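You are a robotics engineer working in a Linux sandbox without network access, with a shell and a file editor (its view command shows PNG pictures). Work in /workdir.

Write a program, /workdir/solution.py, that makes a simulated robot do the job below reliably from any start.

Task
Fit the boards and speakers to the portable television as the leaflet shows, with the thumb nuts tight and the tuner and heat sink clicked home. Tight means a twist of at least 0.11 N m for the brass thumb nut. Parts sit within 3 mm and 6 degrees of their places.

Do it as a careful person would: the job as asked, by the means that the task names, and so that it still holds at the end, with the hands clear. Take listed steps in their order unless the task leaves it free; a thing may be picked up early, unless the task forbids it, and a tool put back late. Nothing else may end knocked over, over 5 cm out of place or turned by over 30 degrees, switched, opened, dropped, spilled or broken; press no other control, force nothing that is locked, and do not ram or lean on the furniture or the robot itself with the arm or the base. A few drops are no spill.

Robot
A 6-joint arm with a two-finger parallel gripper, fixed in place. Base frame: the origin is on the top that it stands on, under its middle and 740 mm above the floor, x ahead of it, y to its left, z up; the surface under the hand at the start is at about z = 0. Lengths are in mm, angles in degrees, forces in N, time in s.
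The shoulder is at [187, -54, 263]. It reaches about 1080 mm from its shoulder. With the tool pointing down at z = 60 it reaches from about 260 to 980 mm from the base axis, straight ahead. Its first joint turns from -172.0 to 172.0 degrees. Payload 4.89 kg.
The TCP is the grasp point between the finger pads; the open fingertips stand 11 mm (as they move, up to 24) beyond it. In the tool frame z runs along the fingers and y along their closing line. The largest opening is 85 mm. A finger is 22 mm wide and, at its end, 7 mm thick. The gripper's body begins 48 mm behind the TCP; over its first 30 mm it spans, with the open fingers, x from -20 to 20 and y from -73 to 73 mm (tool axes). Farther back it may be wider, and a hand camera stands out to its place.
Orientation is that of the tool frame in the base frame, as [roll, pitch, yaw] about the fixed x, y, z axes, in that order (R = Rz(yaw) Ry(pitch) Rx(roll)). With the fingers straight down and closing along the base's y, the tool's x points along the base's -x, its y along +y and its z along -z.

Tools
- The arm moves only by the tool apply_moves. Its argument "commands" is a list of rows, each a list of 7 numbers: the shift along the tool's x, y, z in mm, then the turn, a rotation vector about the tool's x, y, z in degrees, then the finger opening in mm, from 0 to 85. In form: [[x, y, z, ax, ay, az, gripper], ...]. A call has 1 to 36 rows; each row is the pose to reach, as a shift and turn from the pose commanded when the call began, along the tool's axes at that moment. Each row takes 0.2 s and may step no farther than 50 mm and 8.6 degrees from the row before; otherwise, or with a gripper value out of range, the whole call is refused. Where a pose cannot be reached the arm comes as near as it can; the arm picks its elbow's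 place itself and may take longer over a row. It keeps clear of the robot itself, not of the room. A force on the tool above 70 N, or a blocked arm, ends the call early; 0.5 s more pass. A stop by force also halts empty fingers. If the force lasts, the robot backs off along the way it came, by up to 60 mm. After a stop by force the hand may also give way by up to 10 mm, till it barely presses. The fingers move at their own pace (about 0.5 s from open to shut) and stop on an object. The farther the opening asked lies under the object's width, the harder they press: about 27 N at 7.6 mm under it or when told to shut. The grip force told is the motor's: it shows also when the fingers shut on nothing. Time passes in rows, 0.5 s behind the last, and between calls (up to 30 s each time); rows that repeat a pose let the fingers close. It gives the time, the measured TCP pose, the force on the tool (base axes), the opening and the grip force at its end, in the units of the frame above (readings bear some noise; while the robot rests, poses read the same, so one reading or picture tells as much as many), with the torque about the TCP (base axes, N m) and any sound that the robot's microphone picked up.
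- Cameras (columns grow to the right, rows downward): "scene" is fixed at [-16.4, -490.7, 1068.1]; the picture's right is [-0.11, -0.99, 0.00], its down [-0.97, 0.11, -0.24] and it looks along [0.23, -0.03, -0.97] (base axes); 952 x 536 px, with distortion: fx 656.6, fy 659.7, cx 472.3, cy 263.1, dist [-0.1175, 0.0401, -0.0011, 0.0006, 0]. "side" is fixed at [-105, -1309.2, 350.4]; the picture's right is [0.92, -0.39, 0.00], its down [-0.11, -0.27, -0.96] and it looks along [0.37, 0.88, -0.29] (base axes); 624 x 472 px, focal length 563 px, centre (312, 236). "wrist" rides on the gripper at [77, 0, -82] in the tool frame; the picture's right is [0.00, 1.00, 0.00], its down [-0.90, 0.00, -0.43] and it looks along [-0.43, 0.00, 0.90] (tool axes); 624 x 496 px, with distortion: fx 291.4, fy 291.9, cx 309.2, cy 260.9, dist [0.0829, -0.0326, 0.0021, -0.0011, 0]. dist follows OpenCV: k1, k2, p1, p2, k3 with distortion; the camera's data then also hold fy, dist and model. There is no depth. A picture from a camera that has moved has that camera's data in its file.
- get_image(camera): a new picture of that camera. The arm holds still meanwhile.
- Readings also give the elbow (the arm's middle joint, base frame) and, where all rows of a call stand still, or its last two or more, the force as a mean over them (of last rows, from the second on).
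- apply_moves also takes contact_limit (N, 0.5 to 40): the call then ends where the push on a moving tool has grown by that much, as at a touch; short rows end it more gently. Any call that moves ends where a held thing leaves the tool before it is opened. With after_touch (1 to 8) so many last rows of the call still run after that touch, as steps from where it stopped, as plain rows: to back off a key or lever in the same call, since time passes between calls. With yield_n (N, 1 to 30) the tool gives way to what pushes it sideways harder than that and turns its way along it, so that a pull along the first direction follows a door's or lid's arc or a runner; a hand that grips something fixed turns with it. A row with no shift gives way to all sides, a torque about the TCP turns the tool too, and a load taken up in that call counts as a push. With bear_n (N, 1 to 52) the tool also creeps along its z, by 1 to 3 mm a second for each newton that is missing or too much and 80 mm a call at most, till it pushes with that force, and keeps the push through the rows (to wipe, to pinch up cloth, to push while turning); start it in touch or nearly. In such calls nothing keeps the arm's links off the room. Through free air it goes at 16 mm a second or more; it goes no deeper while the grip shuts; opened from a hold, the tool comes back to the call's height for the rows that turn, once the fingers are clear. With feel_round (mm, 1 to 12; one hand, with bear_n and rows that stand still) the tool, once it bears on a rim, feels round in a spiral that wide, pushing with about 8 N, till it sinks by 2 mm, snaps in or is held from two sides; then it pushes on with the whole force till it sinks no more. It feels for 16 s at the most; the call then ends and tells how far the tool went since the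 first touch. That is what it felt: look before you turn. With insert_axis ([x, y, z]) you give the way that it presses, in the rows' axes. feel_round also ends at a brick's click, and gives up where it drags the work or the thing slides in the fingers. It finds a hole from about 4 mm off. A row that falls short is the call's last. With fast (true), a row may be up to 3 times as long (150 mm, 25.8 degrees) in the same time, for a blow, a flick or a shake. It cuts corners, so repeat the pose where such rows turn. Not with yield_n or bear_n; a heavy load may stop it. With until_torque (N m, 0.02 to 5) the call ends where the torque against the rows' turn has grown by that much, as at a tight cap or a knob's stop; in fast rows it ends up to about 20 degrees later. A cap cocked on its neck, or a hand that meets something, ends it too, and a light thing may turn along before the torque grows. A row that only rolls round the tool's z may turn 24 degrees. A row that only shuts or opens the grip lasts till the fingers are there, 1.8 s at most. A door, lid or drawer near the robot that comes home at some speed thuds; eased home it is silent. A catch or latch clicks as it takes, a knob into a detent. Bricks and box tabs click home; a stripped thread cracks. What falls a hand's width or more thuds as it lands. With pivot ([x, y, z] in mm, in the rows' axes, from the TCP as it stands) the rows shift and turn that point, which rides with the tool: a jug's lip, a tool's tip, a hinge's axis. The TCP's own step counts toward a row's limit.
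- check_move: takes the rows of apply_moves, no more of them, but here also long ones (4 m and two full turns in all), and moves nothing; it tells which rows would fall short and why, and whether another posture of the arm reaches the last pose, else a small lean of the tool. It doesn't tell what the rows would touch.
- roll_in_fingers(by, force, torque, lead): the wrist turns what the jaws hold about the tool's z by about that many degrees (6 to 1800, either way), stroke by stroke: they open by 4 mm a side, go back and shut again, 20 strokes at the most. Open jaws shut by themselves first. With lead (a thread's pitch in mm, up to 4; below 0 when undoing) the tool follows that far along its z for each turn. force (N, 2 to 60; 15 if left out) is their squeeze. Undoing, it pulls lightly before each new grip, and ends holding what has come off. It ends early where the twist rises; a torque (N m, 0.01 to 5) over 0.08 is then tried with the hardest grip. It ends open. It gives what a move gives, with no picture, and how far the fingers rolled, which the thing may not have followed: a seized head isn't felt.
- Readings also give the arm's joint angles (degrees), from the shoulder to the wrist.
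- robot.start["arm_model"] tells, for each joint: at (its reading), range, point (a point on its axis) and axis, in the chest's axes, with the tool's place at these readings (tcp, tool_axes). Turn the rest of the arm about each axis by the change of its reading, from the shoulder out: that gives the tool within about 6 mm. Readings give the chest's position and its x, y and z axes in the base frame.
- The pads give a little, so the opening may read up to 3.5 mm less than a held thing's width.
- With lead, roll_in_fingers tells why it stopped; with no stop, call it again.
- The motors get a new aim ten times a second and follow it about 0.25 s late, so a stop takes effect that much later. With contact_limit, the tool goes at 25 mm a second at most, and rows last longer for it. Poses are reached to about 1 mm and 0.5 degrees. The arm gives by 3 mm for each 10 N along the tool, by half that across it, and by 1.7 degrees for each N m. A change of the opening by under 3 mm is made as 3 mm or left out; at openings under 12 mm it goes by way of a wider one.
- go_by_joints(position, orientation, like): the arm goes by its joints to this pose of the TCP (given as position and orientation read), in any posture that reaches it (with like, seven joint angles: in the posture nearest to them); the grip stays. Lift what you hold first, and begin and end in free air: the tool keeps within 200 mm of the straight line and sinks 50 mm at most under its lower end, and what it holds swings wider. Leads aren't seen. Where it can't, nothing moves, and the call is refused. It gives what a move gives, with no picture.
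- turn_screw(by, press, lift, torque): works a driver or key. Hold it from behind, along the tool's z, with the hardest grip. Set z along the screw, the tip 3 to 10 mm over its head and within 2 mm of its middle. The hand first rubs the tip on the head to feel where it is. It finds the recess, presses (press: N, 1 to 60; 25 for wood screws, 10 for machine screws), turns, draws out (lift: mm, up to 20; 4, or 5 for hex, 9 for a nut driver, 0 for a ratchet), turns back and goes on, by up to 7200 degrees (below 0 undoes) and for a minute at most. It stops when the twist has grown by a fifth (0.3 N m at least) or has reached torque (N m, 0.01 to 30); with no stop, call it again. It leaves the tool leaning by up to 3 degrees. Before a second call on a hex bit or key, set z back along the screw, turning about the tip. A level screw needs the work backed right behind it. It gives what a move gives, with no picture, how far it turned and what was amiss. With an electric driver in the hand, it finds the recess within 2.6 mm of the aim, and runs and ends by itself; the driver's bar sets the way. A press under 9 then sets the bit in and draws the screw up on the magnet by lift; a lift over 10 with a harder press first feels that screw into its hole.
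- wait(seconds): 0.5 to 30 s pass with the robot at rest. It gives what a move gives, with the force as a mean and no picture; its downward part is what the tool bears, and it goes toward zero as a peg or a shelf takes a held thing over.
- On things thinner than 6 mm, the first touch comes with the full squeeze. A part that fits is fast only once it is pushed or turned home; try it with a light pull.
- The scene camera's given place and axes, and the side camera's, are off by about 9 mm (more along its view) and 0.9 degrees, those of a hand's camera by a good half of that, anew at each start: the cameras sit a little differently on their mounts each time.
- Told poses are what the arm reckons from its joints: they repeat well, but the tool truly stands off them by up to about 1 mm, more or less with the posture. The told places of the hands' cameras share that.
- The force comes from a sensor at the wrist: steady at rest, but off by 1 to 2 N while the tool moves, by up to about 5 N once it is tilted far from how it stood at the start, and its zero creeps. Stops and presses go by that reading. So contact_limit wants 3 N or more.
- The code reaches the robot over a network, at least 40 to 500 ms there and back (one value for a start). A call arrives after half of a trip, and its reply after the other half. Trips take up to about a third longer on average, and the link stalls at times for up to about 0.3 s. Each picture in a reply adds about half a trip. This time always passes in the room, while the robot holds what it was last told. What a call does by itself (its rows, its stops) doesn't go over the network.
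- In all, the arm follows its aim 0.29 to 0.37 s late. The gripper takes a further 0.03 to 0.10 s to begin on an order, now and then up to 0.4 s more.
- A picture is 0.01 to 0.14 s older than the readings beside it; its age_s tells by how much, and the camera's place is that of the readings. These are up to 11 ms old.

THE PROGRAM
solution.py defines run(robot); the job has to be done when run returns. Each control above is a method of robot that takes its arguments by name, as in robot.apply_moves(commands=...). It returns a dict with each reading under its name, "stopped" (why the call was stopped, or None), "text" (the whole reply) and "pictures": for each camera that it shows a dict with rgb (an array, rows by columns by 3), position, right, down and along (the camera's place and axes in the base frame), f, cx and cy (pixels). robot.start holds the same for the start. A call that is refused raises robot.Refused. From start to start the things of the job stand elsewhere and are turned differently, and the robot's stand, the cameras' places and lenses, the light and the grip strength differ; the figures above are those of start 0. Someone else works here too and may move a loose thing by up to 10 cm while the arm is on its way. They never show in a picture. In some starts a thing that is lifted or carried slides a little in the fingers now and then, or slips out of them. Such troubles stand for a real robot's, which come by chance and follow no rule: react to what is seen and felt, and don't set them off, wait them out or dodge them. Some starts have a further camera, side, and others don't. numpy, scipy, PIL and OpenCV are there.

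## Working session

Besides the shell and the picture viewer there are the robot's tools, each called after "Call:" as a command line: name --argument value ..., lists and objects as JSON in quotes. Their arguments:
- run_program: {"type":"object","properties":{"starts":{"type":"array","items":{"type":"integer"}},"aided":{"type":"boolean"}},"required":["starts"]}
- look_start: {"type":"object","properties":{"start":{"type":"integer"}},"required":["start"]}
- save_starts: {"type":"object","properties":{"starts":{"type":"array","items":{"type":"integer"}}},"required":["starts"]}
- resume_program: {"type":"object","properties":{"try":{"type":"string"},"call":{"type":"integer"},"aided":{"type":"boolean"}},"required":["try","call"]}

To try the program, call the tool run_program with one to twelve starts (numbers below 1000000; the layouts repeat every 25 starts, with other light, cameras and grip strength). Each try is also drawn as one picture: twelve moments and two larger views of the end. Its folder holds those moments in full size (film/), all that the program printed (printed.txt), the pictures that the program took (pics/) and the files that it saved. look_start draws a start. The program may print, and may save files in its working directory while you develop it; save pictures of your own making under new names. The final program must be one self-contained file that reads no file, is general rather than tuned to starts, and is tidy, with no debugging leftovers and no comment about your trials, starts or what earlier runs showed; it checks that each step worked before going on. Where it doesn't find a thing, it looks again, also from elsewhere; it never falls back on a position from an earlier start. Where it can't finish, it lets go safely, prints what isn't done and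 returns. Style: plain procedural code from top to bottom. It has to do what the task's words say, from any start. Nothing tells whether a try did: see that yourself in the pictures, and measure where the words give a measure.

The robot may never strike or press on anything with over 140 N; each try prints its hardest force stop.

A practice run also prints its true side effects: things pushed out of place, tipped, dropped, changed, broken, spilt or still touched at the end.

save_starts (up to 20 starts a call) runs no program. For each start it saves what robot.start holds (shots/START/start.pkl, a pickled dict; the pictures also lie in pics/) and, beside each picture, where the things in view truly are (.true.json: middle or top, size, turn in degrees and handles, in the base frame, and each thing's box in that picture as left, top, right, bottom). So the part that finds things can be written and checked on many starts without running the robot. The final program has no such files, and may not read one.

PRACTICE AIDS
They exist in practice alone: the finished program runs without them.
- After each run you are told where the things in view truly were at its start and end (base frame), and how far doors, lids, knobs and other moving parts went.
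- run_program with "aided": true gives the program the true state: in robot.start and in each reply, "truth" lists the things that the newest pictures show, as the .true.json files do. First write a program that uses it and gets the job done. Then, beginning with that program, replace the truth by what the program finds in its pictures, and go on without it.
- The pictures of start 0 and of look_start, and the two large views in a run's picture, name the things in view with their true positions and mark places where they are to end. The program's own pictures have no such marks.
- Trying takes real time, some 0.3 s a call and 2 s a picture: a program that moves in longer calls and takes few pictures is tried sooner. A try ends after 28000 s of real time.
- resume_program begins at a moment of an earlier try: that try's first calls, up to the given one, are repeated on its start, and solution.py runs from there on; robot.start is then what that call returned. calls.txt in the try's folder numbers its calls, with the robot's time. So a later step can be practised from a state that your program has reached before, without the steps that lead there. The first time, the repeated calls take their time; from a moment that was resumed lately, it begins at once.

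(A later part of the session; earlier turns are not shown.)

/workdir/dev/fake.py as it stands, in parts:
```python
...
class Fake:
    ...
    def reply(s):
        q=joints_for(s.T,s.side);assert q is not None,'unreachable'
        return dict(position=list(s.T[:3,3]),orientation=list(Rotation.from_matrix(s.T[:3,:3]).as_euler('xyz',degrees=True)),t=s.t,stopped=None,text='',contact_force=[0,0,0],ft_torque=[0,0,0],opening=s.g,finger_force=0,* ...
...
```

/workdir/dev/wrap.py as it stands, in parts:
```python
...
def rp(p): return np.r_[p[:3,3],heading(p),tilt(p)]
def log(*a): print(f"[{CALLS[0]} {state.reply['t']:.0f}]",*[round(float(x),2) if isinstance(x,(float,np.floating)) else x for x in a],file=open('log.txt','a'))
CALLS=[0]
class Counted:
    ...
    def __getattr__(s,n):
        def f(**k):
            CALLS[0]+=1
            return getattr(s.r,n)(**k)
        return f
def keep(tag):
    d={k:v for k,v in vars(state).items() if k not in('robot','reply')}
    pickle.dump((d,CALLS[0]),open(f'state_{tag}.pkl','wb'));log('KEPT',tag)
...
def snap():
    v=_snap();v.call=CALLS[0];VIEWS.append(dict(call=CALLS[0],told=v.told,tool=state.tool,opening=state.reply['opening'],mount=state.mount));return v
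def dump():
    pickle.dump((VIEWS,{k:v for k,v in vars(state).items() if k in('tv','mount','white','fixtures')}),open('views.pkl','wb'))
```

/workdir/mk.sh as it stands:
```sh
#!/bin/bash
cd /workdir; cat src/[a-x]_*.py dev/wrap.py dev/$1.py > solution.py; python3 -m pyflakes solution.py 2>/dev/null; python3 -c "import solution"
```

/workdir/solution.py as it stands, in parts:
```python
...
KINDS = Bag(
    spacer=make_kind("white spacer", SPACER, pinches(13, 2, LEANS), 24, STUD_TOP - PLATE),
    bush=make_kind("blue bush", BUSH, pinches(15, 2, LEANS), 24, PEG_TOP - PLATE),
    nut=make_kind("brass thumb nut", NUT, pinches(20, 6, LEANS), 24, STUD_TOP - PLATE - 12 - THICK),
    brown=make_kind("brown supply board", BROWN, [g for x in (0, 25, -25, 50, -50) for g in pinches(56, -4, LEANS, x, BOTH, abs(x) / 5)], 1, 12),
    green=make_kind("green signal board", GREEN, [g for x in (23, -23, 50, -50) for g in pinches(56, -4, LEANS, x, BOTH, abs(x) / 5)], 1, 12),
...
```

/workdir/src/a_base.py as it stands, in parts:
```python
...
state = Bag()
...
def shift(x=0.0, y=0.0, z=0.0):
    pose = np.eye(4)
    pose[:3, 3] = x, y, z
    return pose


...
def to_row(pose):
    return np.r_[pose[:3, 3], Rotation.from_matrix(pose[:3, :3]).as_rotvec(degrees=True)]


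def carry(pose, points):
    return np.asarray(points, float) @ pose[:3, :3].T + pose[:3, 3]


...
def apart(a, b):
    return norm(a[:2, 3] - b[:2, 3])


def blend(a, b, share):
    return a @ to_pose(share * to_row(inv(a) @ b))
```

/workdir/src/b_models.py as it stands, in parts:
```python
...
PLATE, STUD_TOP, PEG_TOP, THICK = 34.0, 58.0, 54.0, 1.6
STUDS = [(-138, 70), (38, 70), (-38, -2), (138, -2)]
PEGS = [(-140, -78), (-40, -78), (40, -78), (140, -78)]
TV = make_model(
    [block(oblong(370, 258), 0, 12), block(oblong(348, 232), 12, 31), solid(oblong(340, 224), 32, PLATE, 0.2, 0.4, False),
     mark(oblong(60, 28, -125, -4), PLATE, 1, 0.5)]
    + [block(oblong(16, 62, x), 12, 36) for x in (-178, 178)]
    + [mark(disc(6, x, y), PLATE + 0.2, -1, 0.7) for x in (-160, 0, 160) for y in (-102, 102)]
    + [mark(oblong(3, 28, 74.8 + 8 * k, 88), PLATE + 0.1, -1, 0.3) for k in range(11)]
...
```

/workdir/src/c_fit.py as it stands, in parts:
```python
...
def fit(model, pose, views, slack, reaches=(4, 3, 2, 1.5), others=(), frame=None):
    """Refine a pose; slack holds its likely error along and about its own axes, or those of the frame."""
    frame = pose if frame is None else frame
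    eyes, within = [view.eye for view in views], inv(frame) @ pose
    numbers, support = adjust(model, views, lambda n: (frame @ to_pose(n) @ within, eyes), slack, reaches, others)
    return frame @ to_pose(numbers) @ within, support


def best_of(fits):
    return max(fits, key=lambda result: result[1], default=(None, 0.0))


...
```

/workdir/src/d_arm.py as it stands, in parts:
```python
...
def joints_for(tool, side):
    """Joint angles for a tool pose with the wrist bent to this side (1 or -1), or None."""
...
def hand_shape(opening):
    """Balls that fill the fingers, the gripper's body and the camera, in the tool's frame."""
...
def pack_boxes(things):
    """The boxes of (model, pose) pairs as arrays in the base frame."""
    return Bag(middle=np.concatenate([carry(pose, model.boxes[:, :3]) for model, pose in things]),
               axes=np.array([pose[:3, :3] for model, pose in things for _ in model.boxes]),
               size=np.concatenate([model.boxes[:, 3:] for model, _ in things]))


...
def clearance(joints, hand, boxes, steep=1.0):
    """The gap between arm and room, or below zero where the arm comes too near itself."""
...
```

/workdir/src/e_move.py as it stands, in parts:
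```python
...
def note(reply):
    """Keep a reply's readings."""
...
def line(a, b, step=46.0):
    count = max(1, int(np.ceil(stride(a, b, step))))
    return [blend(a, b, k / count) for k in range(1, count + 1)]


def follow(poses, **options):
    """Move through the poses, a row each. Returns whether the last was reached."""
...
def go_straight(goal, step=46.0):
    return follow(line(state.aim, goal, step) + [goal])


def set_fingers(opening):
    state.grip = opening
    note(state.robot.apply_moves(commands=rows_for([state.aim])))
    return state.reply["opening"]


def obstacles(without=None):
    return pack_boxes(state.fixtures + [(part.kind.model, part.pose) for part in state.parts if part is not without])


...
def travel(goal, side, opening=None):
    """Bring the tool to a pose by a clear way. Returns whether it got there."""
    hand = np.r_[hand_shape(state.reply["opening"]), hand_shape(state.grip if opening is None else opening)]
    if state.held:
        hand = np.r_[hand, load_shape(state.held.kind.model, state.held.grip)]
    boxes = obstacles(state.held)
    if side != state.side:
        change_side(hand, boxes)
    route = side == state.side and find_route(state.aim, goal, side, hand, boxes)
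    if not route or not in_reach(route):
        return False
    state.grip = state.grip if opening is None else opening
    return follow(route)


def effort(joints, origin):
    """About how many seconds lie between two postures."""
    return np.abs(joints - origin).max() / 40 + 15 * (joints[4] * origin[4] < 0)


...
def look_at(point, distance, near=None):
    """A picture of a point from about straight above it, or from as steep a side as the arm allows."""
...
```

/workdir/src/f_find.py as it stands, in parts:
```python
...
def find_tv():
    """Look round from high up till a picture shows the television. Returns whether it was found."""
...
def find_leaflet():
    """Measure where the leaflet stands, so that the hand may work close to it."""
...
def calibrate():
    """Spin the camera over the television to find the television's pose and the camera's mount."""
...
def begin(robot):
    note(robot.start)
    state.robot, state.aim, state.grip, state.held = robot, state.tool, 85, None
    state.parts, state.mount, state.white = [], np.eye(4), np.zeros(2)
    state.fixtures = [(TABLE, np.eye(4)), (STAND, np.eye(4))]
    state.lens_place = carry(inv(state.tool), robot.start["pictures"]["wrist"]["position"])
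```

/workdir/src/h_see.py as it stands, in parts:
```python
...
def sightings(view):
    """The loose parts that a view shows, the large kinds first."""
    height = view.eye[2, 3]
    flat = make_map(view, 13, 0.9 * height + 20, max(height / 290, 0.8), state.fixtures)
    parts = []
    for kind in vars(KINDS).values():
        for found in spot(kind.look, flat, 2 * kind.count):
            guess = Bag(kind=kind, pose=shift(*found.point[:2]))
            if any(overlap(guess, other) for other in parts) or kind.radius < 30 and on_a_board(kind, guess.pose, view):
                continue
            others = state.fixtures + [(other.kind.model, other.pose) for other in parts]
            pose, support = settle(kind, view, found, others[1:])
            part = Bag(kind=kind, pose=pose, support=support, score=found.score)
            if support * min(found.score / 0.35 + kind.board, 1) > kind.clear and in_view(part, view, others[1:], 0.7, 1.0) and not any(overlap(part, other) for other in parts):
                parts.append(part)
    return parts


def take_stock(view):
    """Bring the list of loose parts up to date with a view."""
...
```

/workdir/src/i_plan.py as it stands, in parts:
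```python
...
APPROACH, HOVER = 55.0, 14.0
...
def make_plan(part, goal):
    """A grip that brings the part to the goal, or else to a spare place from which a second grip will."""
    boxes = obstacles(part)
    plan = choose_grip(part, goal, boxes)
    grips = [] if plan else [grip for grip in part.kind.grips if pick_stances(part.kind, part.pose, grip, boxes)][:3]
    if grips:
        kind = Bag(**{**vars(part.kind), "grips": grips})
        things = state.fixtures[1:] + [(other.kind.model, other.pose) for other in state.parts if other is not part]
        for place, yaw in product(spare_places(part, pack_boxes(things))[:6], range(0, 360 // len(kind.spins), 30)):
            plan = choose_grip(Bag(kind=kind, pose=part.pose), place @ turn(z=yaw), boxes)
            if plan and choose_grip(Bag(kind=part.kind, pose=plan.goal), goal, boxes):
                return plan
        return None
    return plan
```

```bash
cd /workdir && cat > src/j_handle.py <<'E'
# ---------------------------------------------------------------- searching and picking up

BENCH_SPOTS = [(-370, 150), (-370, -80), (0, -240), (330, -200), (330, 130)]
MORE_SPOTS = [(0, 140), (200, 140), (-200, 140), (330, 260), (-370, 290), (450, -40), (280, -40), (450, -260), (200, -260),
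              (-200, -260), (-450, -240), (-480, 30)]


def loose(kind):
    return [part for part in state.parts if part.kind is kind]


def survey(spots, distance, wanted=None):
    """Look at spots of the bench, the nearest first, till a part of the wanted kind shows."""
    points = [carry(state.tv, (x, y, 0)) for x, y in spots]
    while points and not (wanted and loose(wanted)):
        points.sort(key=lambda point: norm(point[:2] - state.tool[:2, 3]))
        view = look_at(points.pop(0), distance)
        if view:
            take_stock(view)
            log("survey", {n: len(loose(k)) for n, k in vars(KINDS).items() if loose(k)})


def search(kind):
    """Look for a part round where one was lost, then over the whole bench."""
    if state.lost is not None:
        survey([carry(inv(state.tv), state.lost)[:2]], 300, kind)
    survey(BENCH_SPOTS, 380, kind)
    survey(MORE_SPOTS, 280, kind)


def forget(part):
    state.parts = [other for other in state.parts if other is not part]
    state.lost = part.pose[:3, 3]


def holding():
    return state.held is not None and abs(state.reply["opening"] - state.held.width) < 4.5


def lower(goal, limit, step=2.0):
    """Go straight to a tool pose till the push reaches the limit. Returns how far above it the tool stopped."""
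    start = state.aim
    if not follow(line(start, goal, step) + [goal], contact_limit=limit):
        way = goal[:3, 3] - start[:3, 3]
        state.aim = blend(start, goal, np.clip((state.tool[:3, 3] - start[:3, 3]) @ way / (way @ way + 1e-9), 0, 1))
    log("lower", state.tool[:3, 3] - goal[:3, 3], state.reply["contact_force"], (state.reply["stopped"] or "")[:30], state.reply.get("heard"))
    return state.tool[2, 3] - goal[2, 3]


def let_go(opening):
    """Open the fingers and draw them up and away."""
    set_fingers(min(opening, 85))
    state.held = None
    follow(line(state.aim, shift(0, 0, 12) @ state.aim @ shift(0, 0, -12), 12) + line(shift(0, 0, 12) @ state.aim @ shift(0, 0, -12), shift(0, 0, 45) @ state.aim @ shift(0, 0, -12), 25))


def look_closely(part, near):
    """Look at a part from close above. Returns its new entry in the list, or None, and the view."""
    view = look_at(part.pose[:3, 3], 190 + 0.7 * part.kind.radius, near)
    if view is None:
        return part, None
    forget(part)
    known = list(state.parts)
    take_stock(view)
    seen = [new for new in loose(part.kind) if not any(new is old for old in known) and apart(new.pose, part.pose) < 25]
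    return (seen[0] if seen else None), view


def pick_up(part, goal):
    """Look at the part, grip it and check the grip. Returns the plan, or None where that did not work."""
    kind = part.kind
    plan = make_plan(part, goal)
    part, above = look_closely(part, plan and plan.pick.joints)
    plan = part and make_plan(part, goal)
    if not plan:
        log("no plan" if part else "not seen", kind.name)
        if part:
            part.trouble += 1
        return None
    grip = inv(part.pose) @ plan.pick.pose
    log("look", kind.name, rp(part.pose), part.support, "grip", plan.grip.cost, plan.grip.width, "cost", plan.cost, plan.pick.side, plan.place.side, plan.goal is goal)
    if not travel(plan.pick.pose @ shift(0, 0, -APPROACH), plan.pick.side, plan.grip.opening):
        log("no way", state.reply["stopped"])
        part.trouble += 1
        return None
    view, others = snap(), things(part)[1:]
    pose, support = fit(kind.model, part.pose, [view], kind.slack / 2, others=others)
    log("hover", rp(pose), support)
    if support < 0.75 * kind.clear or apart(pose, part.pose) > 4:
        forget(part)
        return None
    part.pose = fit(kind.model, pose, [view, above] if above else [view], kind.slack / 2 + [0, 0, 1, 0, 0, 0], (2, 1.5), others)[0]
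    tool = part.pose @ grip
    go_straight(tool @ shift(0, 0, -30), 25)
    if lower(tool, 6, 5) < 2.5:
        state.held = Bag(kind=kind, grip=inv(part.pose) @ state.tool, width=plan.grip.width)
        set_fingers(plan.grip.width - 9)
        pose, support = fit(kind.model, part.pose, [snap()], kind.slack * [0.4, 0.4, 0.1, 0.1, 0.2, 0.4], others=others)
        log("grip", state.reply["opening"], state.reply["finger_force"], state.reply["contact_force"], to_row(inv(part.pose) @ pose), support)
        forget(part)
        if holding() and support > 0.5 * kind.clear:
            state.held.grip, state.held.support = inv(pose) @ state.tool, support
            return plan
    forget(part)
    let_go(plan.grip.opening)
    return None


# ---------------------------------------------------------------- setting parts in place

def measure_hold(view):
    """Find how the held part sits in the fingers now."""
    held = state.held
    pose, frame = state.tool @ inv(held.grip), state.tool @ shift(0, 0, 18)
    fits = [fit(held.kind.model, pose, [view], [0.5, 0.4, 0.5, 0.5, 1, 0.5 * (len(held.kind.spins) < 3)], frame=frame)]
    log("hand", to_row(inv(frame) @ fits[0][0] @ inv(pose) @ frame), fits[0][1], state.reply["opening"])
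    return fits[0][0]


def aim_at(goal, view, pose):
    """The goal as this view of the television has it."""
    others = state.fixtures[2:] + [(state.held.kind.model, pose)]
    tv, support = fit(TV, state.tv, [view], [1, 1, 1, 0.1, 0.1, 0.15], (3, 2, 1.5), [o for o in others if o[0] is not TV], goal)
    log("tv", to_row(inv(goal) @ tv @ inv(state.tv) @ goal), support)
    return tv @ inv(state.tv) @ goal if support > 0.4 else goal


def set_on(plan):
    """Carry the held part over its goal and slide it on. Returns how far above the goal it came to bear, or None."""
    held, kind = state.held, state.held.kind
    goal = plan.goal @ kind.spins[plan.place.number]
    if not travel(shift(0, 0, kind.entry + HOVER) @ goal @ held.grip, plan.place.side):
        log("carry failed", state.reply["stopped"], state.reply["opening"], state.reply.get("heard"), rp(state.tool))
        return None
    for attempt in range(4):
        view = snap()
        if not holding():
            return None
        pose = measure_hold(view)
        held.grip = inv(pose) @ state.tool
        tool = aim_at(goal, view, pose) @ held.grip
        go_straight(shift(0, 0, kind.entry + 3) @ tool, 6)
        left = lower(shift(0, 0, -0.5) @ tool, 6) - 0.5
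        if not holding():
            return None
        if left < {"brass thumb nut": 8.3, "tuner": 3.4, "heat sink": 3.4}.get(kind.name, 3):
            return left
        log("BLOCKED", left)
        go_straight(shift(0, 0, kind.entry + 5) @ tool, 6)
    return None


def click_home():
    """Push the held part down till it snaps in. Returns whether it did."""
    lower(shift(0, 0, -12) @ state.aim, 22, 0.6)
    snapped = "snap" in state.reply["text"] or "click" in state.reply["text"]
    go_straight(shift(0, 0, 0.3 * max(state.reply["contact_force"][2], 0)) @ state.aim)
    return snapped


def tighten(goal):
    """Run the nut on the stud down with the wrist and tighten it. Returns whether the twist was reached."""
    boxes, hand = obstacles(), hand_shape(30)
    options = []
    for side in (1, -1):
        tools = [shift(0, 0, 5.5) @ goal @ spin @ KINDS.nut.grips[0].pose for spin in KINDS.nut.spins]
        joints = [joints_for(tool, side) for tool in tools]
        free = {round(j[5]): clearance(j, hand, boxes, 3) > 2 for j in joints if j is not None}
        for tool, j in zip(tools, joints):
            if j is not None and free[round(j[5])]:
                room = min([abs(roll - j[5]) for roll in free if not free[roll]] + [172 - abs(j[5]), 125])
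                options.append((effort(j, state.joints) - room / 3, len(options), tool, side, room))
    for _, _, tool, side, room in sorted(options)[:3]:
        if travel(shift(0, 0, 20) @ tool, side, 28) and lower(tool, 6, 5) < 2:
            break
    else:
        return False
    log("thread", side, room, state.joints)
    for _ in range(3):
        note(state.robot.roll_in_fingers(by=1440, force=15, torque=0.15, lead=0.8))
        state.aim, state.grip = state.tool, 28
        log("rolled", state.reply.get("fingers rolled"), state.reply["stopped"], state.reply.get("heard"), state.tool[2, 3] - tool[2, 3], state.joints[5])
        if "torque" in (state.reply["stopped"] or ""):
            break
    tight = "torque" in (state.reply["stopped"] or "")
    let_go(28)
    return tight


def seated(kind, goal):
    """Whether a picture shows the part at its goal."""
    others = [thing for thing in state.fixtures[2:]]
    view = snap()
    pose, support = best_of(fit(kind.model, shift(0, 0, z) @ goal, [view], [0.3, 0.3, 2, 1, 1, 0.5], others=others) for z in (0, 3))
    log("seat", to_row(inv(goal) @ pose), support)
    return support > 0.6 * kind.clear and pose[2, 3] - goal[2, 3] < 2.2


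def fit_part(kind, goal):
    """Fetch a part of this kind and fit it at the goal. Returns whether that worked."""
    for _ in range(8):
        if not loose(kind):
            search(kind)
        if not loose(kind):
            return False
        plan = pick_up(min(loose(kind), key=lambda part: 1000 * part.trouble + apart(part.pose, goal)), goal)
        if plan is None:
            continue
        left = set_on(plan)
        if left is None:
            if holding():
                return False
            state.held, state.lost = None, state.tool[:3, 3]
            log("SLIP")
            survey([carry(inv(state.tv), state.lost)[:2]], 300)
            continue
        done = click_home() if kind in (KINDS.tuner, KINDS.sink) else True
        let_go(plan.grip.release)
        if kind is KINDS.nut:
            done = tighten(goal)
        done = seated(kind, goal) and done
        state.fixtures.append((kind.model, goal))
        return done
    return False


E
cat > src/k_job.py <<'E'
# ---------------------------------------------------------------- the job

SIGNAL_BOARD = shift(50, -2, PLATE + 12)
STEPS = ([(KINDS.spacer, shift(*stud, PLATE)) for stud in STUDS]
         + [(KINDS.brown, shift(-50, 70, PLATE + 12)), (KINDS.green, SIGNAL_BOARD)]
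         + [(KINDS.nut, shift(*stud, PLATE + 12 + THICK)) for stud in STUDS]
         + [(KINDS.tuner, SIGNAL_BOARD @ shift(-30, -8, THICK)), (KINDS.sink, SIGNAL_BOARD @ shift(31, -6, THICK))]
         + [(KINDS.bush, shift(*peg, PLATE)) for peg in PEGS]
         + [(KINDS.speaker, shift(x, -78, PLATE)) for x in (-90, 90)])


E
python3 - <<'E'
s=open('src/e_move.py').read()
s=s.replace('''def obstacles(without=None):
    return pack_boxes(state.fixtures + [(part.kind.model, part.pose) for part in state.parts if part is not without])
''','''def things(without=None):
    """Model and pose of all that stands on the bench, the table first."""
    return state.fixtures + [(part.kind.model, part.pose) for part in state.parts if part is not without]


def obstacles(without=None):
    return pack_boxes(things(without))
''').replace("boxes = obstacles(state.held)","boxes = obstacles()")
open('src/e_move.py','w').write(s)
s=open('src/i_plan.py').read()
s=s.replace("        things = state.fixtures[1:] + [(other.kind.model, other.pose) for other in state.parts if other is not part]\n","").replace("pack_boxes(things))","pack_boxes(things(part)[1:]))")
open('src/i_plan.py','w').write(s)
s=open('src/h_see.py').read()
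s=s.replace("support=support, score=found.score)","support=support, score=found.score, trouble=0)")
open('src/h_see.py','w').write(s)
s=open('src/f_find.py').read()
s=s.replace("state.parts, state.mount, state.white = [], np.eye(4), np.zeros(2)","state.parts, state.lost, state.mount, state.white = [], None, np.eye(4), np.zeros(2)")
open('src/f_find.py','w').write(s)
s=open('dev/wrap.py').read()
s=s.replace("            return getattr(s.r,n)(**k)\n","""            r=getattr(s.r,n)(**k)
            if n=='get_image' and r.get('truth') is not None: TRUTH[CALLS[0]]=r['truth']
            if isinstance(r,dict) and n!='check_move' and ('heard' in r['text'] or r.get('stopped') and not k.get('contact_limit')): log('  !',n,r.get('stopped'),r.get('heard'),np.round(r['position']))
            return r
""").replace("CALLS=[0]","CALLS=[0];TRUTH={}").replace("open('views.pkl','wb'))","open('views.pkl','wb'));pickle.dump(TRUTH,open('truth.pkl','wb'))")
open('dev/wrap.py','w').write(s)
E
cat > dev/m5.py <<'E'
def job(robot,first=0):
    for n,(kind,place) in list(enumerate(STEPS))[first:]:
        keep(n)
        if not fit_part(kind,state.tv@place): print('FAILED',n,kind.name);return
    print('ALL DONE')
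def run(robot):
    robot=Counted(robot);begin(robot)
    try:
        if not find_tv() or not calibrate(): print('NO TV');return
        find_leaflet();survey(BENCH_SPOTS,380);job(robot)
    except Exception:
        import traceback;t=traceback.format_exc();log(t);print('CRASH',t.splitlines()[-1])
    finally: dump()
E
./mk.sh m5; cat dev/wrap.py | sed -n 1,16p
```

```text
import pickle, time, os
np.set_printoptions(suppress=True, linewidth=220, precision=2)
def rp(p): return np.r_[p[:3,3],heading(p),tilt(p)]
def log(*a): print(f"[{CALLS[0]} {state.reply['t']:.0f}]",*[round(float(x),2) if isinstance(x,(float,np.floating)) else x for x in a],file=open('log.txt','a'))
CALLS=[0];TRUTH={}
class Counted:
    def __init__(s,r): s.r=r;s.start=r.start;s.Refused=r.Refused
    def __getattr__(s,n):
        def f(**k):
            CALLS[0]+=1
            r=getattr(s.r,n)(**k)
            if n=='get_image' and r.get('truth') is not None: TRUTH[CALLS[0]]=r['truth']
            if isinstance(r,dict) and n!='check_move' and ('heard' in r['text'] or r.get('stopped') and not k.get('contact_limit')): log('  !',n,r.get('stopped'),r.get('heard'),np.round(r['position']))
            return r
        return f
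def keep(tag):
```

Call:
run_program --starts '[200,202,204,214]' --aided true

```text
start 200: the program ran to its end; ended at 88 s after 44 calls; force stops 0; side effects: bp spacer3 is still touched; picture: runs/017_start200/film.png
truly, at the start (base frame, mm): white spacer middle [198.0, -813.0, 6.0], turned -177.0 degrees; blue bush middle [41.0, -798.0, 5.0], turned 176.0 degrees; white spacer middle [145.0, -792.0, 6.0], turned -52.0 degrees; blue bush middle [64.0, -655.0, 5.0], turned -121.0 degrees; white spacer middle [173.0, -682.0, 6.0], turned -92.0 degrees; blue bush middle [73.0, -570.0, 5.0], turned 80.0 degrees; white spacer middle [104.0, -631.0, 6.0], turned -170.0 degrees; blue bush middle [108.0, -876.0, 5.0], turned -144.0 degrees; slim speaker middle [411.0, -191.0, 12.0], turned 164.0 degrees; slim speaker middle [316.0, -737.0, 12.0], turned 166.0 degrees; brown supply board middle [232.0, -180.0, 28.0], turned 0.0 degrees; green signal board middle [232.0, -90.0, 23.0], turned 0.0 degrees; brass thumb nut middle [324.0, -799.0, 7.0], turned -24.0 degrees; brass thumb nut middle [280.0, -801.0, 7.0], turned -101.0 degrees; brass thumb nut middle [239.0, -671.0, 7.0], turned -133.0 degrees; brass thumb nut middle [383.0, -846.0, 7.0], turned -92.0 degrees
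truly, at the end (base frame, mm): white spacer middle [198.0, -813.0, 6.0], turned -177.0 degrees; blue bush middle [41.0, -798.0, 5.0], turned 176.0 degrees; white spacer middle [145.0, -792.0, 6.0], turned -52.0 degrees; blue bush middle [64.0, -655.0, 5.0], turned -121.0 degrees; white spacer middle [173.0, -682.0, 6.0], turned -92.0 degrees; blue bush middle [73.0, -570.0, 5.0], turned 80.0 degrees; white spacer middle [104.0, -631.0, 6.0], turned -171.0 degrees; blue bush middle [108.0, -876.0, 5.0], turned -144.0 degrees; slim speaker middle [411.0, -191.0, 12.0], turned 164.0 degrees; slim speaker middle [316.0, -737.0, 12.0], turned 166.0 degrees; brown supply board middle [232.0, -180.0, 28.0], turned 0.0 degrees; green signal board middle [232.0, -90.0, 23.0], turned 0.0 degrees; brass thumb nut middle [324.0, -799.0, 7.0], turned -24.0 degrees; brass thumb nut middle [280.0, -801.0, 7.0], turned -101.0 degrees; brass thumb nut middle [239.0, -671.0, 7.0], turned -133.0 degrees; brass thumb nut middle [383.0, -846.0, 7.0], turned -92.0 degrees
FAILED 0 white spacer

start 202: the program ran to its end; ended at 475 s after 185 calls; force stops 0; side effects: bp nut3 is still touched; picture: runs/017_start202/film.png
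truly, at the start (base frame, mm): white spacer middle [182.0, -644.0, 6.0], turned 125.0 degrees; blue bush middle [139.0, -574.0, 5.0], turned 167.0 degrees; white spacer middle [207.0, -608.0, 6.0], turned -66.0 degrees; blue bush middle [136.0, -803.0, 5.0], turned 129.0 degrees; white spacer middle [172.0, -712.0, 6.0], turned -39.0 degrees; blue bush middle [243.0, -624.0, 5.0], turned -122.0 degrees; white spacer middle [20.0, -584.0, 6.0], turned -26.0 degrees; blue bush middle [44.0, -490.0, 5.0], turned -89.0 degrees; slim speaker middle [453.0, -101.0, 12.0], turned -107.0 degrees; slim speaker middle [493.0, -681.0, 12.0], turned 174.0 degrees; brown supply board middle [282.0, -130.0, 28.0], turned 0.0 degrees; green signal board middle [334.0, 34.0, 18.0], turned 70.0 degrees; brass thumb nut middle [286.0, -706.0, 7.0], turned 22.0 degrees; brass thumb nut middle [297.0, -630.0, 7.0], turned 60.0 degrees; brass thumb nut middle [410.0, -740.0, 7.0], turned 51.0 degrees; brass thumb nut middle [389.0, -680.0, 7.0], turned 90.0 degrees
truly, at the end (base frame, mm): white spacer middle [387.0, -429.0, 40.0], turned 124.0 degrees; blue bush middle [139.0, -574.0, 5.0], turned 167.0 degrees; white spacer middle [387.0, -252.0, 40.0], turned 99.0 degrees; blue bush middle [136.0, -803.0, 5.0], turned 129.0 degrees; white spacer middle [315.0, -529.0, 40.0], turned 82.0 degrees; blue bush middle [243.0, -624.0, 5.0], turned -122.0 degrees; white spacer middle [315.0, -352.0, 40.0], turned -114.0 degrees; blue bush middle [44.0, -490.0, 5.0], turned -89.0 degrees; slim speaker middle [453.0, -101.0, 12.0], turned -107.0 degrees; slim speaker middle [493.0, -681.0, 12.0], turned 174.0 degrees; brown supply board middle [387.0, -340.0, 58.0], turned -90.0 degrees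; green signal board middle [316.0, -441.0, 53.0], turned -90.0 degrees; brass thumb nut middle [286.0, -706.0, 7.0], turned 22.0 degrees; brass thumb nut middle [387.0, -252.0, 54.0], turned 66.0 degrees; brass thumb nut middle [410.0, -740.0, 7.0], turned 51.0 degrees; brass thumb nut middle [389.0, -680.0, 7.0], turned 89.0 degrees
FAILED 7 brass thumb nut

start 204: the program ran to its end; ended at 190 s after 107 calls; force stops 0; side effects: none; picture: runs/017_start204/film.png
truly, at the start (base frame, mm): white spacer middle [91.0, -418.0, 6.0], turned -118.0 degrees; blue bush middle [71.0, -454.0, 5.0], turned -103.0 degrees; white spacer middle [28.0, -401.0, 6.0], turned -133.0 degrees; blue bush middle [181.0, -530.0, 5.0], turned 159.0 degrees; white spacer middle [56.0, -540.0, 6.0], turned -57.0 degrees; blue bush middle [154.0, -653.0, 5.0], turned -10.0 degrees; white spacer middle [71.0, -635.0, 6.0], turned 166.0 degrees; blue bush middle [12.0, -490.0, 5.0], turned 19.0 degrees; slim speaker middle [390.0, 122.0, 12.0], turned 14.0 degrees; slim speaker middle [408.0, -572.0, 12.0], turned -47.0 degrees; brown supply board middle [232.0, -30.0, 28.0], turned 0.0 degrees; green signal board middle [238.0, 144.0, 16.0], turned -120.0 degrees; brass thumb nut middle [246.0, -689.0, 7.0], turned -34.0 degrees; brass thumb nut middle [411.0, -357.0, 7.0], turned -76.0 degrees; brass thumb nut middle [312.0, -594.0, 7.0], turned -4.0 degrees; brass thumb nut middle [364.0, -663.0, 7.0], turned -122.0 degrees
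truly, at the end (base frame, mm): white spacer middle [338.0, -152.0, 40.0], turned 154.0 degrees; blue bush middle [71.0, -454.0, 5.0], turned -103.0 degrees; white spacer middle [337.0, -327.0, 40.0], turned 4.0 degrees; blue bush middle [181.0, -530.0, 5.0], turned 159.0 degrees; white spacer middle [265.0, -252.0, 40.0], turned -147.0 degrees; blue bush middle [154.0, -653.0, 5.0], turned -10.0 degrees; white spacer middle [265.0, -429.0, 40.0], turned -75.0 degrees; blue bush middle [12.0, -490.0, 5.0], turned 19.0 degrees; slim speaker middle [390.0, 122.0, 12.0], turned 14.0 degrees; slim speaker middle [408.0, -572.0, 12.0], turned -47.0 degrees; brown supply board middle [232.0, -30.0, 28.0], turned 0.0 degrees; green signal board middle [238.0, 144.0, 16.0], turned -120.0 degrees; brass thumb nut middle [246.0, -689.0, 7.0], turned -34.0 degrees; brass thumb nut middle [411.0, -357.0, 7.0], turned -76.0 degrees; brass thumb nut middle [312.0, -594.0, 7.0], turned -4.0 degrees; brass thumb nut middle [364.0, -663.0, 7.0], turned -122.0 degrees
FAILED 3 white spacer

start 214: the program ran to its end; ended at 132 s after 70 calls; force stops 0; side effects: bp spacer3 is still touched; picture: runs/017_start214/film.png
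truly, at the start (base frame, mm): white spacer middle [464.0, -110.0, 6.0], turned 3.0 degrees; blue bush middle [316.0, -234.0, 5.0], turned 24.0 degrees; white spacer middle [471.0, -204.0, 6.0], turned -118.0 degrees; blue bush middle [546.0, -288.0, 5.0], turned 63.0 degrees; white spacer middle [351.0, -274.0, 6.0], turned -60.0 degrees; blue bush middle [439.0, -163.0, 5.0], turned 69.0 degrees; white spacer middle [410.0, -270.0, 6.0], turned 49.0 degrees; blue bush middle [431.0, -306.0, 5.0], turned -68.0 degrees; slim speaker middle [309.0, 510.0, 12.0], turned 77.0 degrees; slim speaker middle [683.0, -131.0, 12.0], turned 72.0 degrees; brown supply board middle [150.0, 249.0, 28.0], turned 45.0 degrees; green signal board middle [53.0, 376.0, 10.0], turned -60.0 degrees; brass thumb nut middle [565.0, -153.0, 7.0], turned 138.0 degrees; brass thumb nut middle [746.0, 35.0, 7.0], turned 161.0 degrees; brass thumb nut middle [724.0, 90.0, 7.0], turned 110.0 degrees; brass thumb nut middle [651.0, -52.0, 7.0], turned -174.0 degrees
truly, at the end (base frame, mm): white spacer middle [311.0, 236.0, 40.0], turned -27.0 degrees; blue bush middle [316.0, -234.0, 5.0], turned 24.0 degrees; white spacer middle [386.0, -205.0, 6.0], turned -122.0 degrees; blue bush middle [546.0, -288.0, 5.0], turned 63.0 degrees; white spacer middle [351.0, -274.0, 6.0], turned -60.0 degrees; blue bush middle [439.0, -163.0, 5.0], turned 69.0 degrees; white spacer middle [410.0, -270.0, 6.0], turned 50.0 degrees; blue bush middle [431.0, -306.0, 5.0], turned -68.0 degrees; slim speaker middle [683.0, -131.0, 12.0], turned 72.0 degrees; brown supply board middle [150.0, 249.0, 28.0], turned 45.0 degrees; green signal board middle [53.0, 376.0, 10.0], turned -60.0 degrees; brass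 thumb nut middle [565.0, -153.0, 7.0], turned 138.0 degrees; brass thumb nut middle [746.0, 35.0, 7.0], turned 161.0 degrees; brass thumb nut middle [724.0, 90.0, 7.0], turned 110.0 degrees; brass thumb nut middle [651.0, -52.0, 7.0], turned -174.0 degrees; silver tuner middle [518.0, -91.0, 8.0], turned -144.0 degrees
FAILED 1 white spacer
```

```bash
cd /workdir && for d in runs/017*; do echo $d; tail -n 7 $d/log.txt | cut -c1-190 ; done
```

```text
runs/017_start200
[34 67] survey {'brown': 1, 'green': 1, 'speaker': 2, 'tuner': 1, 'sink': 1, 'nut': 4, 'bush': 4, 'spacer': 4}
[34 67] KEPT 0
[37 78] look white spacer [ 103.64 -631.48    0.      0.      0.  ] 0.94 grip 0.0 13 cost 8.51 1 1 True
[40 82] hover [ 103.6  -631.46    0.      0.      0.  ] 0.95
[42 86] lower [0.44 0.55 0.57] [0.2, 0.1, -0.2]  None
[44 88] grip 12.1 27.4 [0.4, 0.3, 0.2] [-0.1   0.64  0.    0.    0.    0.  ] 0.7
[44 88] carry failed None 12.1 None [ 104.1  -631.1    27.1    29.9   179.64]
runs/017_start202
[171 452] seat [-0.07 -0.05  0.98  0.07 -0.22 -0.  ] 0.71
[171 452] KEPT 7
[177 464] look brass thumb nut [ 388.59 -679.95    0.      0.      0.  ] 0.9 grip 0.0 20 cost 2.8 1 1 True
[180 469] hover [ 388.86 -679.86    0.      0.      0.  ] 0.9
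[182 473] lower [ 0.41 -0.33 -0.18] [0.3, -0.3, 0.6]  None
[184 474] grip 19.4 23.6 [-0.3, -0.4, 0.4] [ 0.02 -0.04  0.    0.    0.    0.  ] 0.73
[185 474] carry failed None 19.4 None [ 389.   -680.     30.1    14.8   179.72]
runs/017_start204
[95 170] hover [  70.69 -635.08    0.      0.      0.  ] 0.95
[97 174] lower [ 0.66 -0.32 -0.21] [0.2, 0.6, -0.1]  None
[99 175] grip 12.5 21.3 [-0.1, 0.7, 0.3] [ 0.57 -0.17  0.    0.    0.    0.  ] 0.62
[102 181] hand [ 0.06 -0.28  0.06 -0.02  0.    0.  ] 0.67 12.5
[102 181] tv [-1.06 -0.33 -0.08  0.02 -0.04 -0.05] 0.81
[104 186] lower [ 0.45 -0.18  0.85] [0.4, 1.1, 1.1]  None
[107 189] seat [ 0.02  0.01  0.01 -0.03  0.03  0.  ] 0.23
runs/017_start214
[56 110] look white spacer [ 471.69 -204.52    0.      0.      0.  ] 0.91 grip 0.0 13 cost 8.73 1 1 True
[59 116] hover [ 471.95 -203.63    0.      0.      0.  ] 0.06
[62 120] look white spacer [ 411.35 -270.02    0.      0.      0.  ] 0.86 grip 0.0 13 cost 9.34 1 1 True
[65 125] hover [ 411.69 -269.73    0.      0.      0.  ] 0.91
[67 130] lower [0.08 0.02 0.33] [0.2, -0.4, 0.2]  None
[69 131] grip 12.3 24.6 [0.1, -0.7, 0.3] [ 0.02 -0.22  0.    0.    0.    0.  ] 0.88
[70 131] carry failed None 12.3 None [ 411.7  -269.5    27.2    29.9   179.59]
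```

```bash
cd /workdir && ls && wc -l src/*.py dev/wrap.py dev/m5.py && cat src/a_base.py src/b_models.py
```

```text
dev
mk.sh
pics
runs
shots
solution.py
src
start0
   60 src/a_base.py
  107 src/b_models.py
  215 src/c_fit.py
  119 src/d_arm.py
  229 src/e_move.py
   92 src/f_find.py
   58 src/g_kinds.py
   76 src/h_see.py
   66 src/i_plan.py
  226 src/j_handle.py
   11 src/k_job.py
   27 dev/wrap.py
   13 dev/m5.py
 1299 total
"""Fit the boards and speakers to the portable television.

Every thing is found by fitting the edges of a small solid model to the hand camera's pictures.
The same models keep the arm clear of the bench. Poses are 4 x 4 matrices; units are mm, degrees and N.
"""
from itertools import product
from types import SimpleNamespace as Bag

import cv2
import numpy as np
from numpy.linalg import inv, norm
from scipy.spatial.transform import Rotation

UP = np.array([0.0, 0.0, 1.0])
BOTH = (0, 180)
state = Bag()


# ---------------------------------------------------------------- poses

def shift(x=0.0, y=0.0, z=0.0):
    pose = np.eye(4)
    pose[:3, 3] = x, y, z
    return pose


def turn(x=0.0, y=0.0, z=0.0):
    pose = np.eye(4)
    pose[:3, :3] = cv2.Rodrigues(np.radians([float(x), float(y), float(z)]))[0]
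    return pose


def to_pose(row):
    return shift(*row[:3]) @ turn(*row[3:6])


def to_row(pose):
    return np.r_[pose[:3, 3], Rotation.from_matrix(pose[:3, :3]).as_rotvec(degrees=True)]


def carry(pose, points):
    return np.asarray(points, float) @ pose[:3, :3].T + pose[:3, 3]


def heading(pose):
    return np.degrees(np.arctan2(pose[1, 0], pose[0, 0]))


def tilt(pose):
    return np.degrees(np.arccos(np.clip(pose[2, 2], -1, 1)))


def apart(a, b):
    return norm(a[:2, 3] - b[:2, 3])


def blend(a, b, share):
    return a @ to_pose(share * to_row(inv(a) @ b))


# ---------------------------------------------------------------- models

def oblong(length, width, x=0.0, y=0.0):
    return np.array([[-1, -1], [1, -1], [1, 1], [-1, 1]]) * [length / 2, width / 2] + [x, y]


def oval(length, width, x=0.0, y=0.0):
    angles = np.radians(np.arange(0, 360, 15))
    return np.c_[np.cos(angles), np.sin(angles)] * [length / 2, width / 2] + [x, y]


def disc(diameter, x=0.0, y=0.0):
    return oval(diameter, diameter, x, y)


def solid(outline, low, high, top=1.0, sides=0.4, crease=True):
    """An upright prism. top and sides weigh its edges in a fit; without crease only its silhouette counts."""
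    return Bag(outline=outline, low=low, high=high, top=top, sides=sides, crease=crease, sign=0)


def block(outline, low, high):
    """A prism that only hides things and stands in the way."""
    return solid(outline, low, high, 0, 0)


def mark(outline, height, sign=0, weight=1.0):
    """A flat outline that is brighter (1) or darker (-1) inside, or either (0)."""
    return Bag(outline=outline, low=height, high=height, top=weight, sides=0, crease=True, sign=sign)


def make_model(pieces, spacing=3.0):
    """Edge samples, half-spaces and boxes (middle, half sizes, corner radius) of solids and marks."""
    samples, hulls, boxes = [], [], []

    def add_edge(a, b, face, other, crease, sign, weight):
        count = max(1, round(norm(b - a) / spacing))
        for share in (np.arange(count) + 0.5) / count if weight else ():
            samples.append(np.r_[a + share * (b - a), (b - a) / norm(b - a), face, other, crease, sign, weight])

    for piece in pieces:
        corners = np.c_[piece.outline, np.zeros(len(piece.outline))]
        along = np.roll(corners, -1, 0) - corners
        outward = np.cross(along, UP) / norm(along, axis=1)[:, None]
        low, high, flat = piece.low * UP, piece.high * UP, piece.low == piece.high
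        for k, (a, b) in enumerate(zip(corners, corners + along)):
            add_edge(a + high, b + high, UP, UP if flat else outward[k], piece.crease, piece.sign, piece.top)
            add_edge(a + low, b + low, -UP, outward[k], False, 0, piece.sides / 2)
            add_edge(a + low, a + high, outward[k - 1], outward[k], False, 0, piece.sides)
        if not flat:
            hulls.append((np.r_[outward, [UP, -UP]], np.r_[(outward * corners).sum(1), piece.high, -piece.low]))
            half = (np.ptp(corners, axis=0) + high - low) / 2
            boxes.append(np.r_[corners.mean(0) + (low + high) / 2, half, half[0] * (len(corners) > 4)])
    table = np.array(samples).reshape(-1, 15)
    return Bag(points=table[:, :3], along=table[:, 3:6], face=table[:, 6:9], other=table[:, 9:12],
               crease=table[:, 12] > 0, sign=table[:, 13], weight=table[:, 14], hulls=hulls, boxes=np.array(boxes))


def ring_model(diameter, height):
    return make_model([solid(disc(diameter), 0, height), mark(disc(5.6), height - 0.3, -1, 0.5)])


def board_model(pieces):
    holes = [mark(disc(size, x), THICK, sign, 0.6) for x in (-88, 88) for size, sign in ((12.3, 0), (5.6, -1))]
    return make_model([solid(oblong(200, 56), 0, THICK, 1, 0)] + holes + pieces, 4)


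# The television's frame lies on the table under its middle: x along it, y toward the leaflet.
PLATE, STUD_TOP, PEG_TOP, THICK = 34.0, 58.0, 54.0, 1.6
STUDS = [(-138, 70), (38, 70), (-38, -2), (138, -2)]
PEGS = [(-140, -78), (-40, -78), (40, -78), (140, -78)]

TV = make_model(
    [block(oblong(370, 258), 0, 12), block(oblong(348, 232), 12, 31), solid(oblong(340, 224), 32, PLATE, 0.2, 0.4, False),
     mark(oblong(60, 28, -125, -4), PLATE, 1, 0.5)]
    + [block(oblong(16, 62, x), 12, 36) for x in (-178, 178)]
    + [mark(disc(6, x, y), PLATE + 0.2, -1, 0.7) for x in (-160, 0, 160) for y in (-102, 102)]
    + [mark(oblong(3, 28, 74.8 + 8 * k, 88), PLATE + 0.1, -1, 0.3) for k in range(11)]
    + [solid(disc(5, *at), PLATE, STUD_TOP - 1, 0, 0.7) for at in STUDS]
    + [solid(disc(5, *at), PLATE, PEG_TOP - 3, 0, 0.7) for at in PEGS])
BENCH = make_model([
    block(oblong(172, 132, -302.5, -36), 0, 4), block(oblong(172, 8, -302.5, -94), 4, 16), block(oblong(172, 8, -302.5, 22), 4, 16),
    block(oblong(420, 160, 575, 252), 0, 8), block(oblong(290, 90, 592, 97), 0, 90), block(oblong(400, 280, 935, 190), 0, 360),
    block(oblong(4000, 200, 0, 475), 0, 2000), block(oblong(900, 900, -1030, 0), 0, 150)]
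    + [block(oblong(400, width, tip + 200, y), 0, 13) for tip, y, width in
       ((480, 15, 24), (507, -25, 16), (477, -66, 16), (510, -105, 16), (470, -145, 16))])
CARD = make_model([block(oblong(420, 303, 0, 151.5), -20, -0.5), mark(oblong(420, 303, 0, 151.5), 0, 1)], 10)
LEAN = turn(x=61)
CARD_FOOT = make_model([block(oblong(424, 165, 0, 90), 0, 5)])
STAND = make_model([block(disc(250), 0, 60), block(oblong(290, 354, 16, -54), 58, 102), block(disc(54, -78, -178), 100, 1100)])
TABLE = make_model([block(oblong(5000, 5000), -100, 0)])

SPACER, BUSH, NUT = ring_model(13, 12), ring_model(15, 10), ring_model(19.7, 14)
BROWN = board_model([solid(oblong(30, 22), THICK, 24.2), solid(disc(16, -41, 8), THICK, 21.6),
                     solid(oblong(18, 8, -42, -18), THICK, 13.6), solid(oblong(20, 7, 40, -20), THICK, 9.4)])
GREEN = board_model([solid(oblong(17.5, 13, 0, 21.7), THICK, 14.3), solid(oblong(16, 6, 60, -20), THICK, 6.4),
                     mark(oblong(40.8, 28.8, -30, -8), 6.1, 1), mark(oblong(35, 35, 31, -6), 6.1, 1),
                     mark(oblong(18, 18, 31, -6), 3, -1, 0.5)])
TUNER_CASE = make_model([block(oblong(35.7, 23.7), 0, 16)])
TUNER = make_model([solid(oblong(35.7, 23.7), 0, 16), mark(oblong(26, 12), 16.3, 1, 0.5), block(oblong(8, 10, -8, -17), 4, 12)])
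FINS = [mark(oblong(0.1, 26, x), 18, 0, 0.15) for x in np.linspace(-10.2, 10.2, 6)]
SINK_TOP = make_model(FINS, 2)
SINK = make_model([solid(oblong(30, 30), 0, 3.5, 0.5, 2), block(oblong(22, 30), 3.5, 17.8)] + FINS
                  + [solid(oblong(1.4, 30, x), 3.5, 18, 0.7, 0.5, False) for x in (-14.3, 14.3)], 2)
SPEAKER = make_model([solid(oblong(74, 34), 0, 23, 0.5), solid(oblong(118, 18), 10, 12.4, 1, 0), mark(oval(61.8, 27.8), 24.4, 0, 0.7)]
                     + [mark(disc(6.8, x), 12.4, 0, 0.5) for x in (-50, 50)])
```

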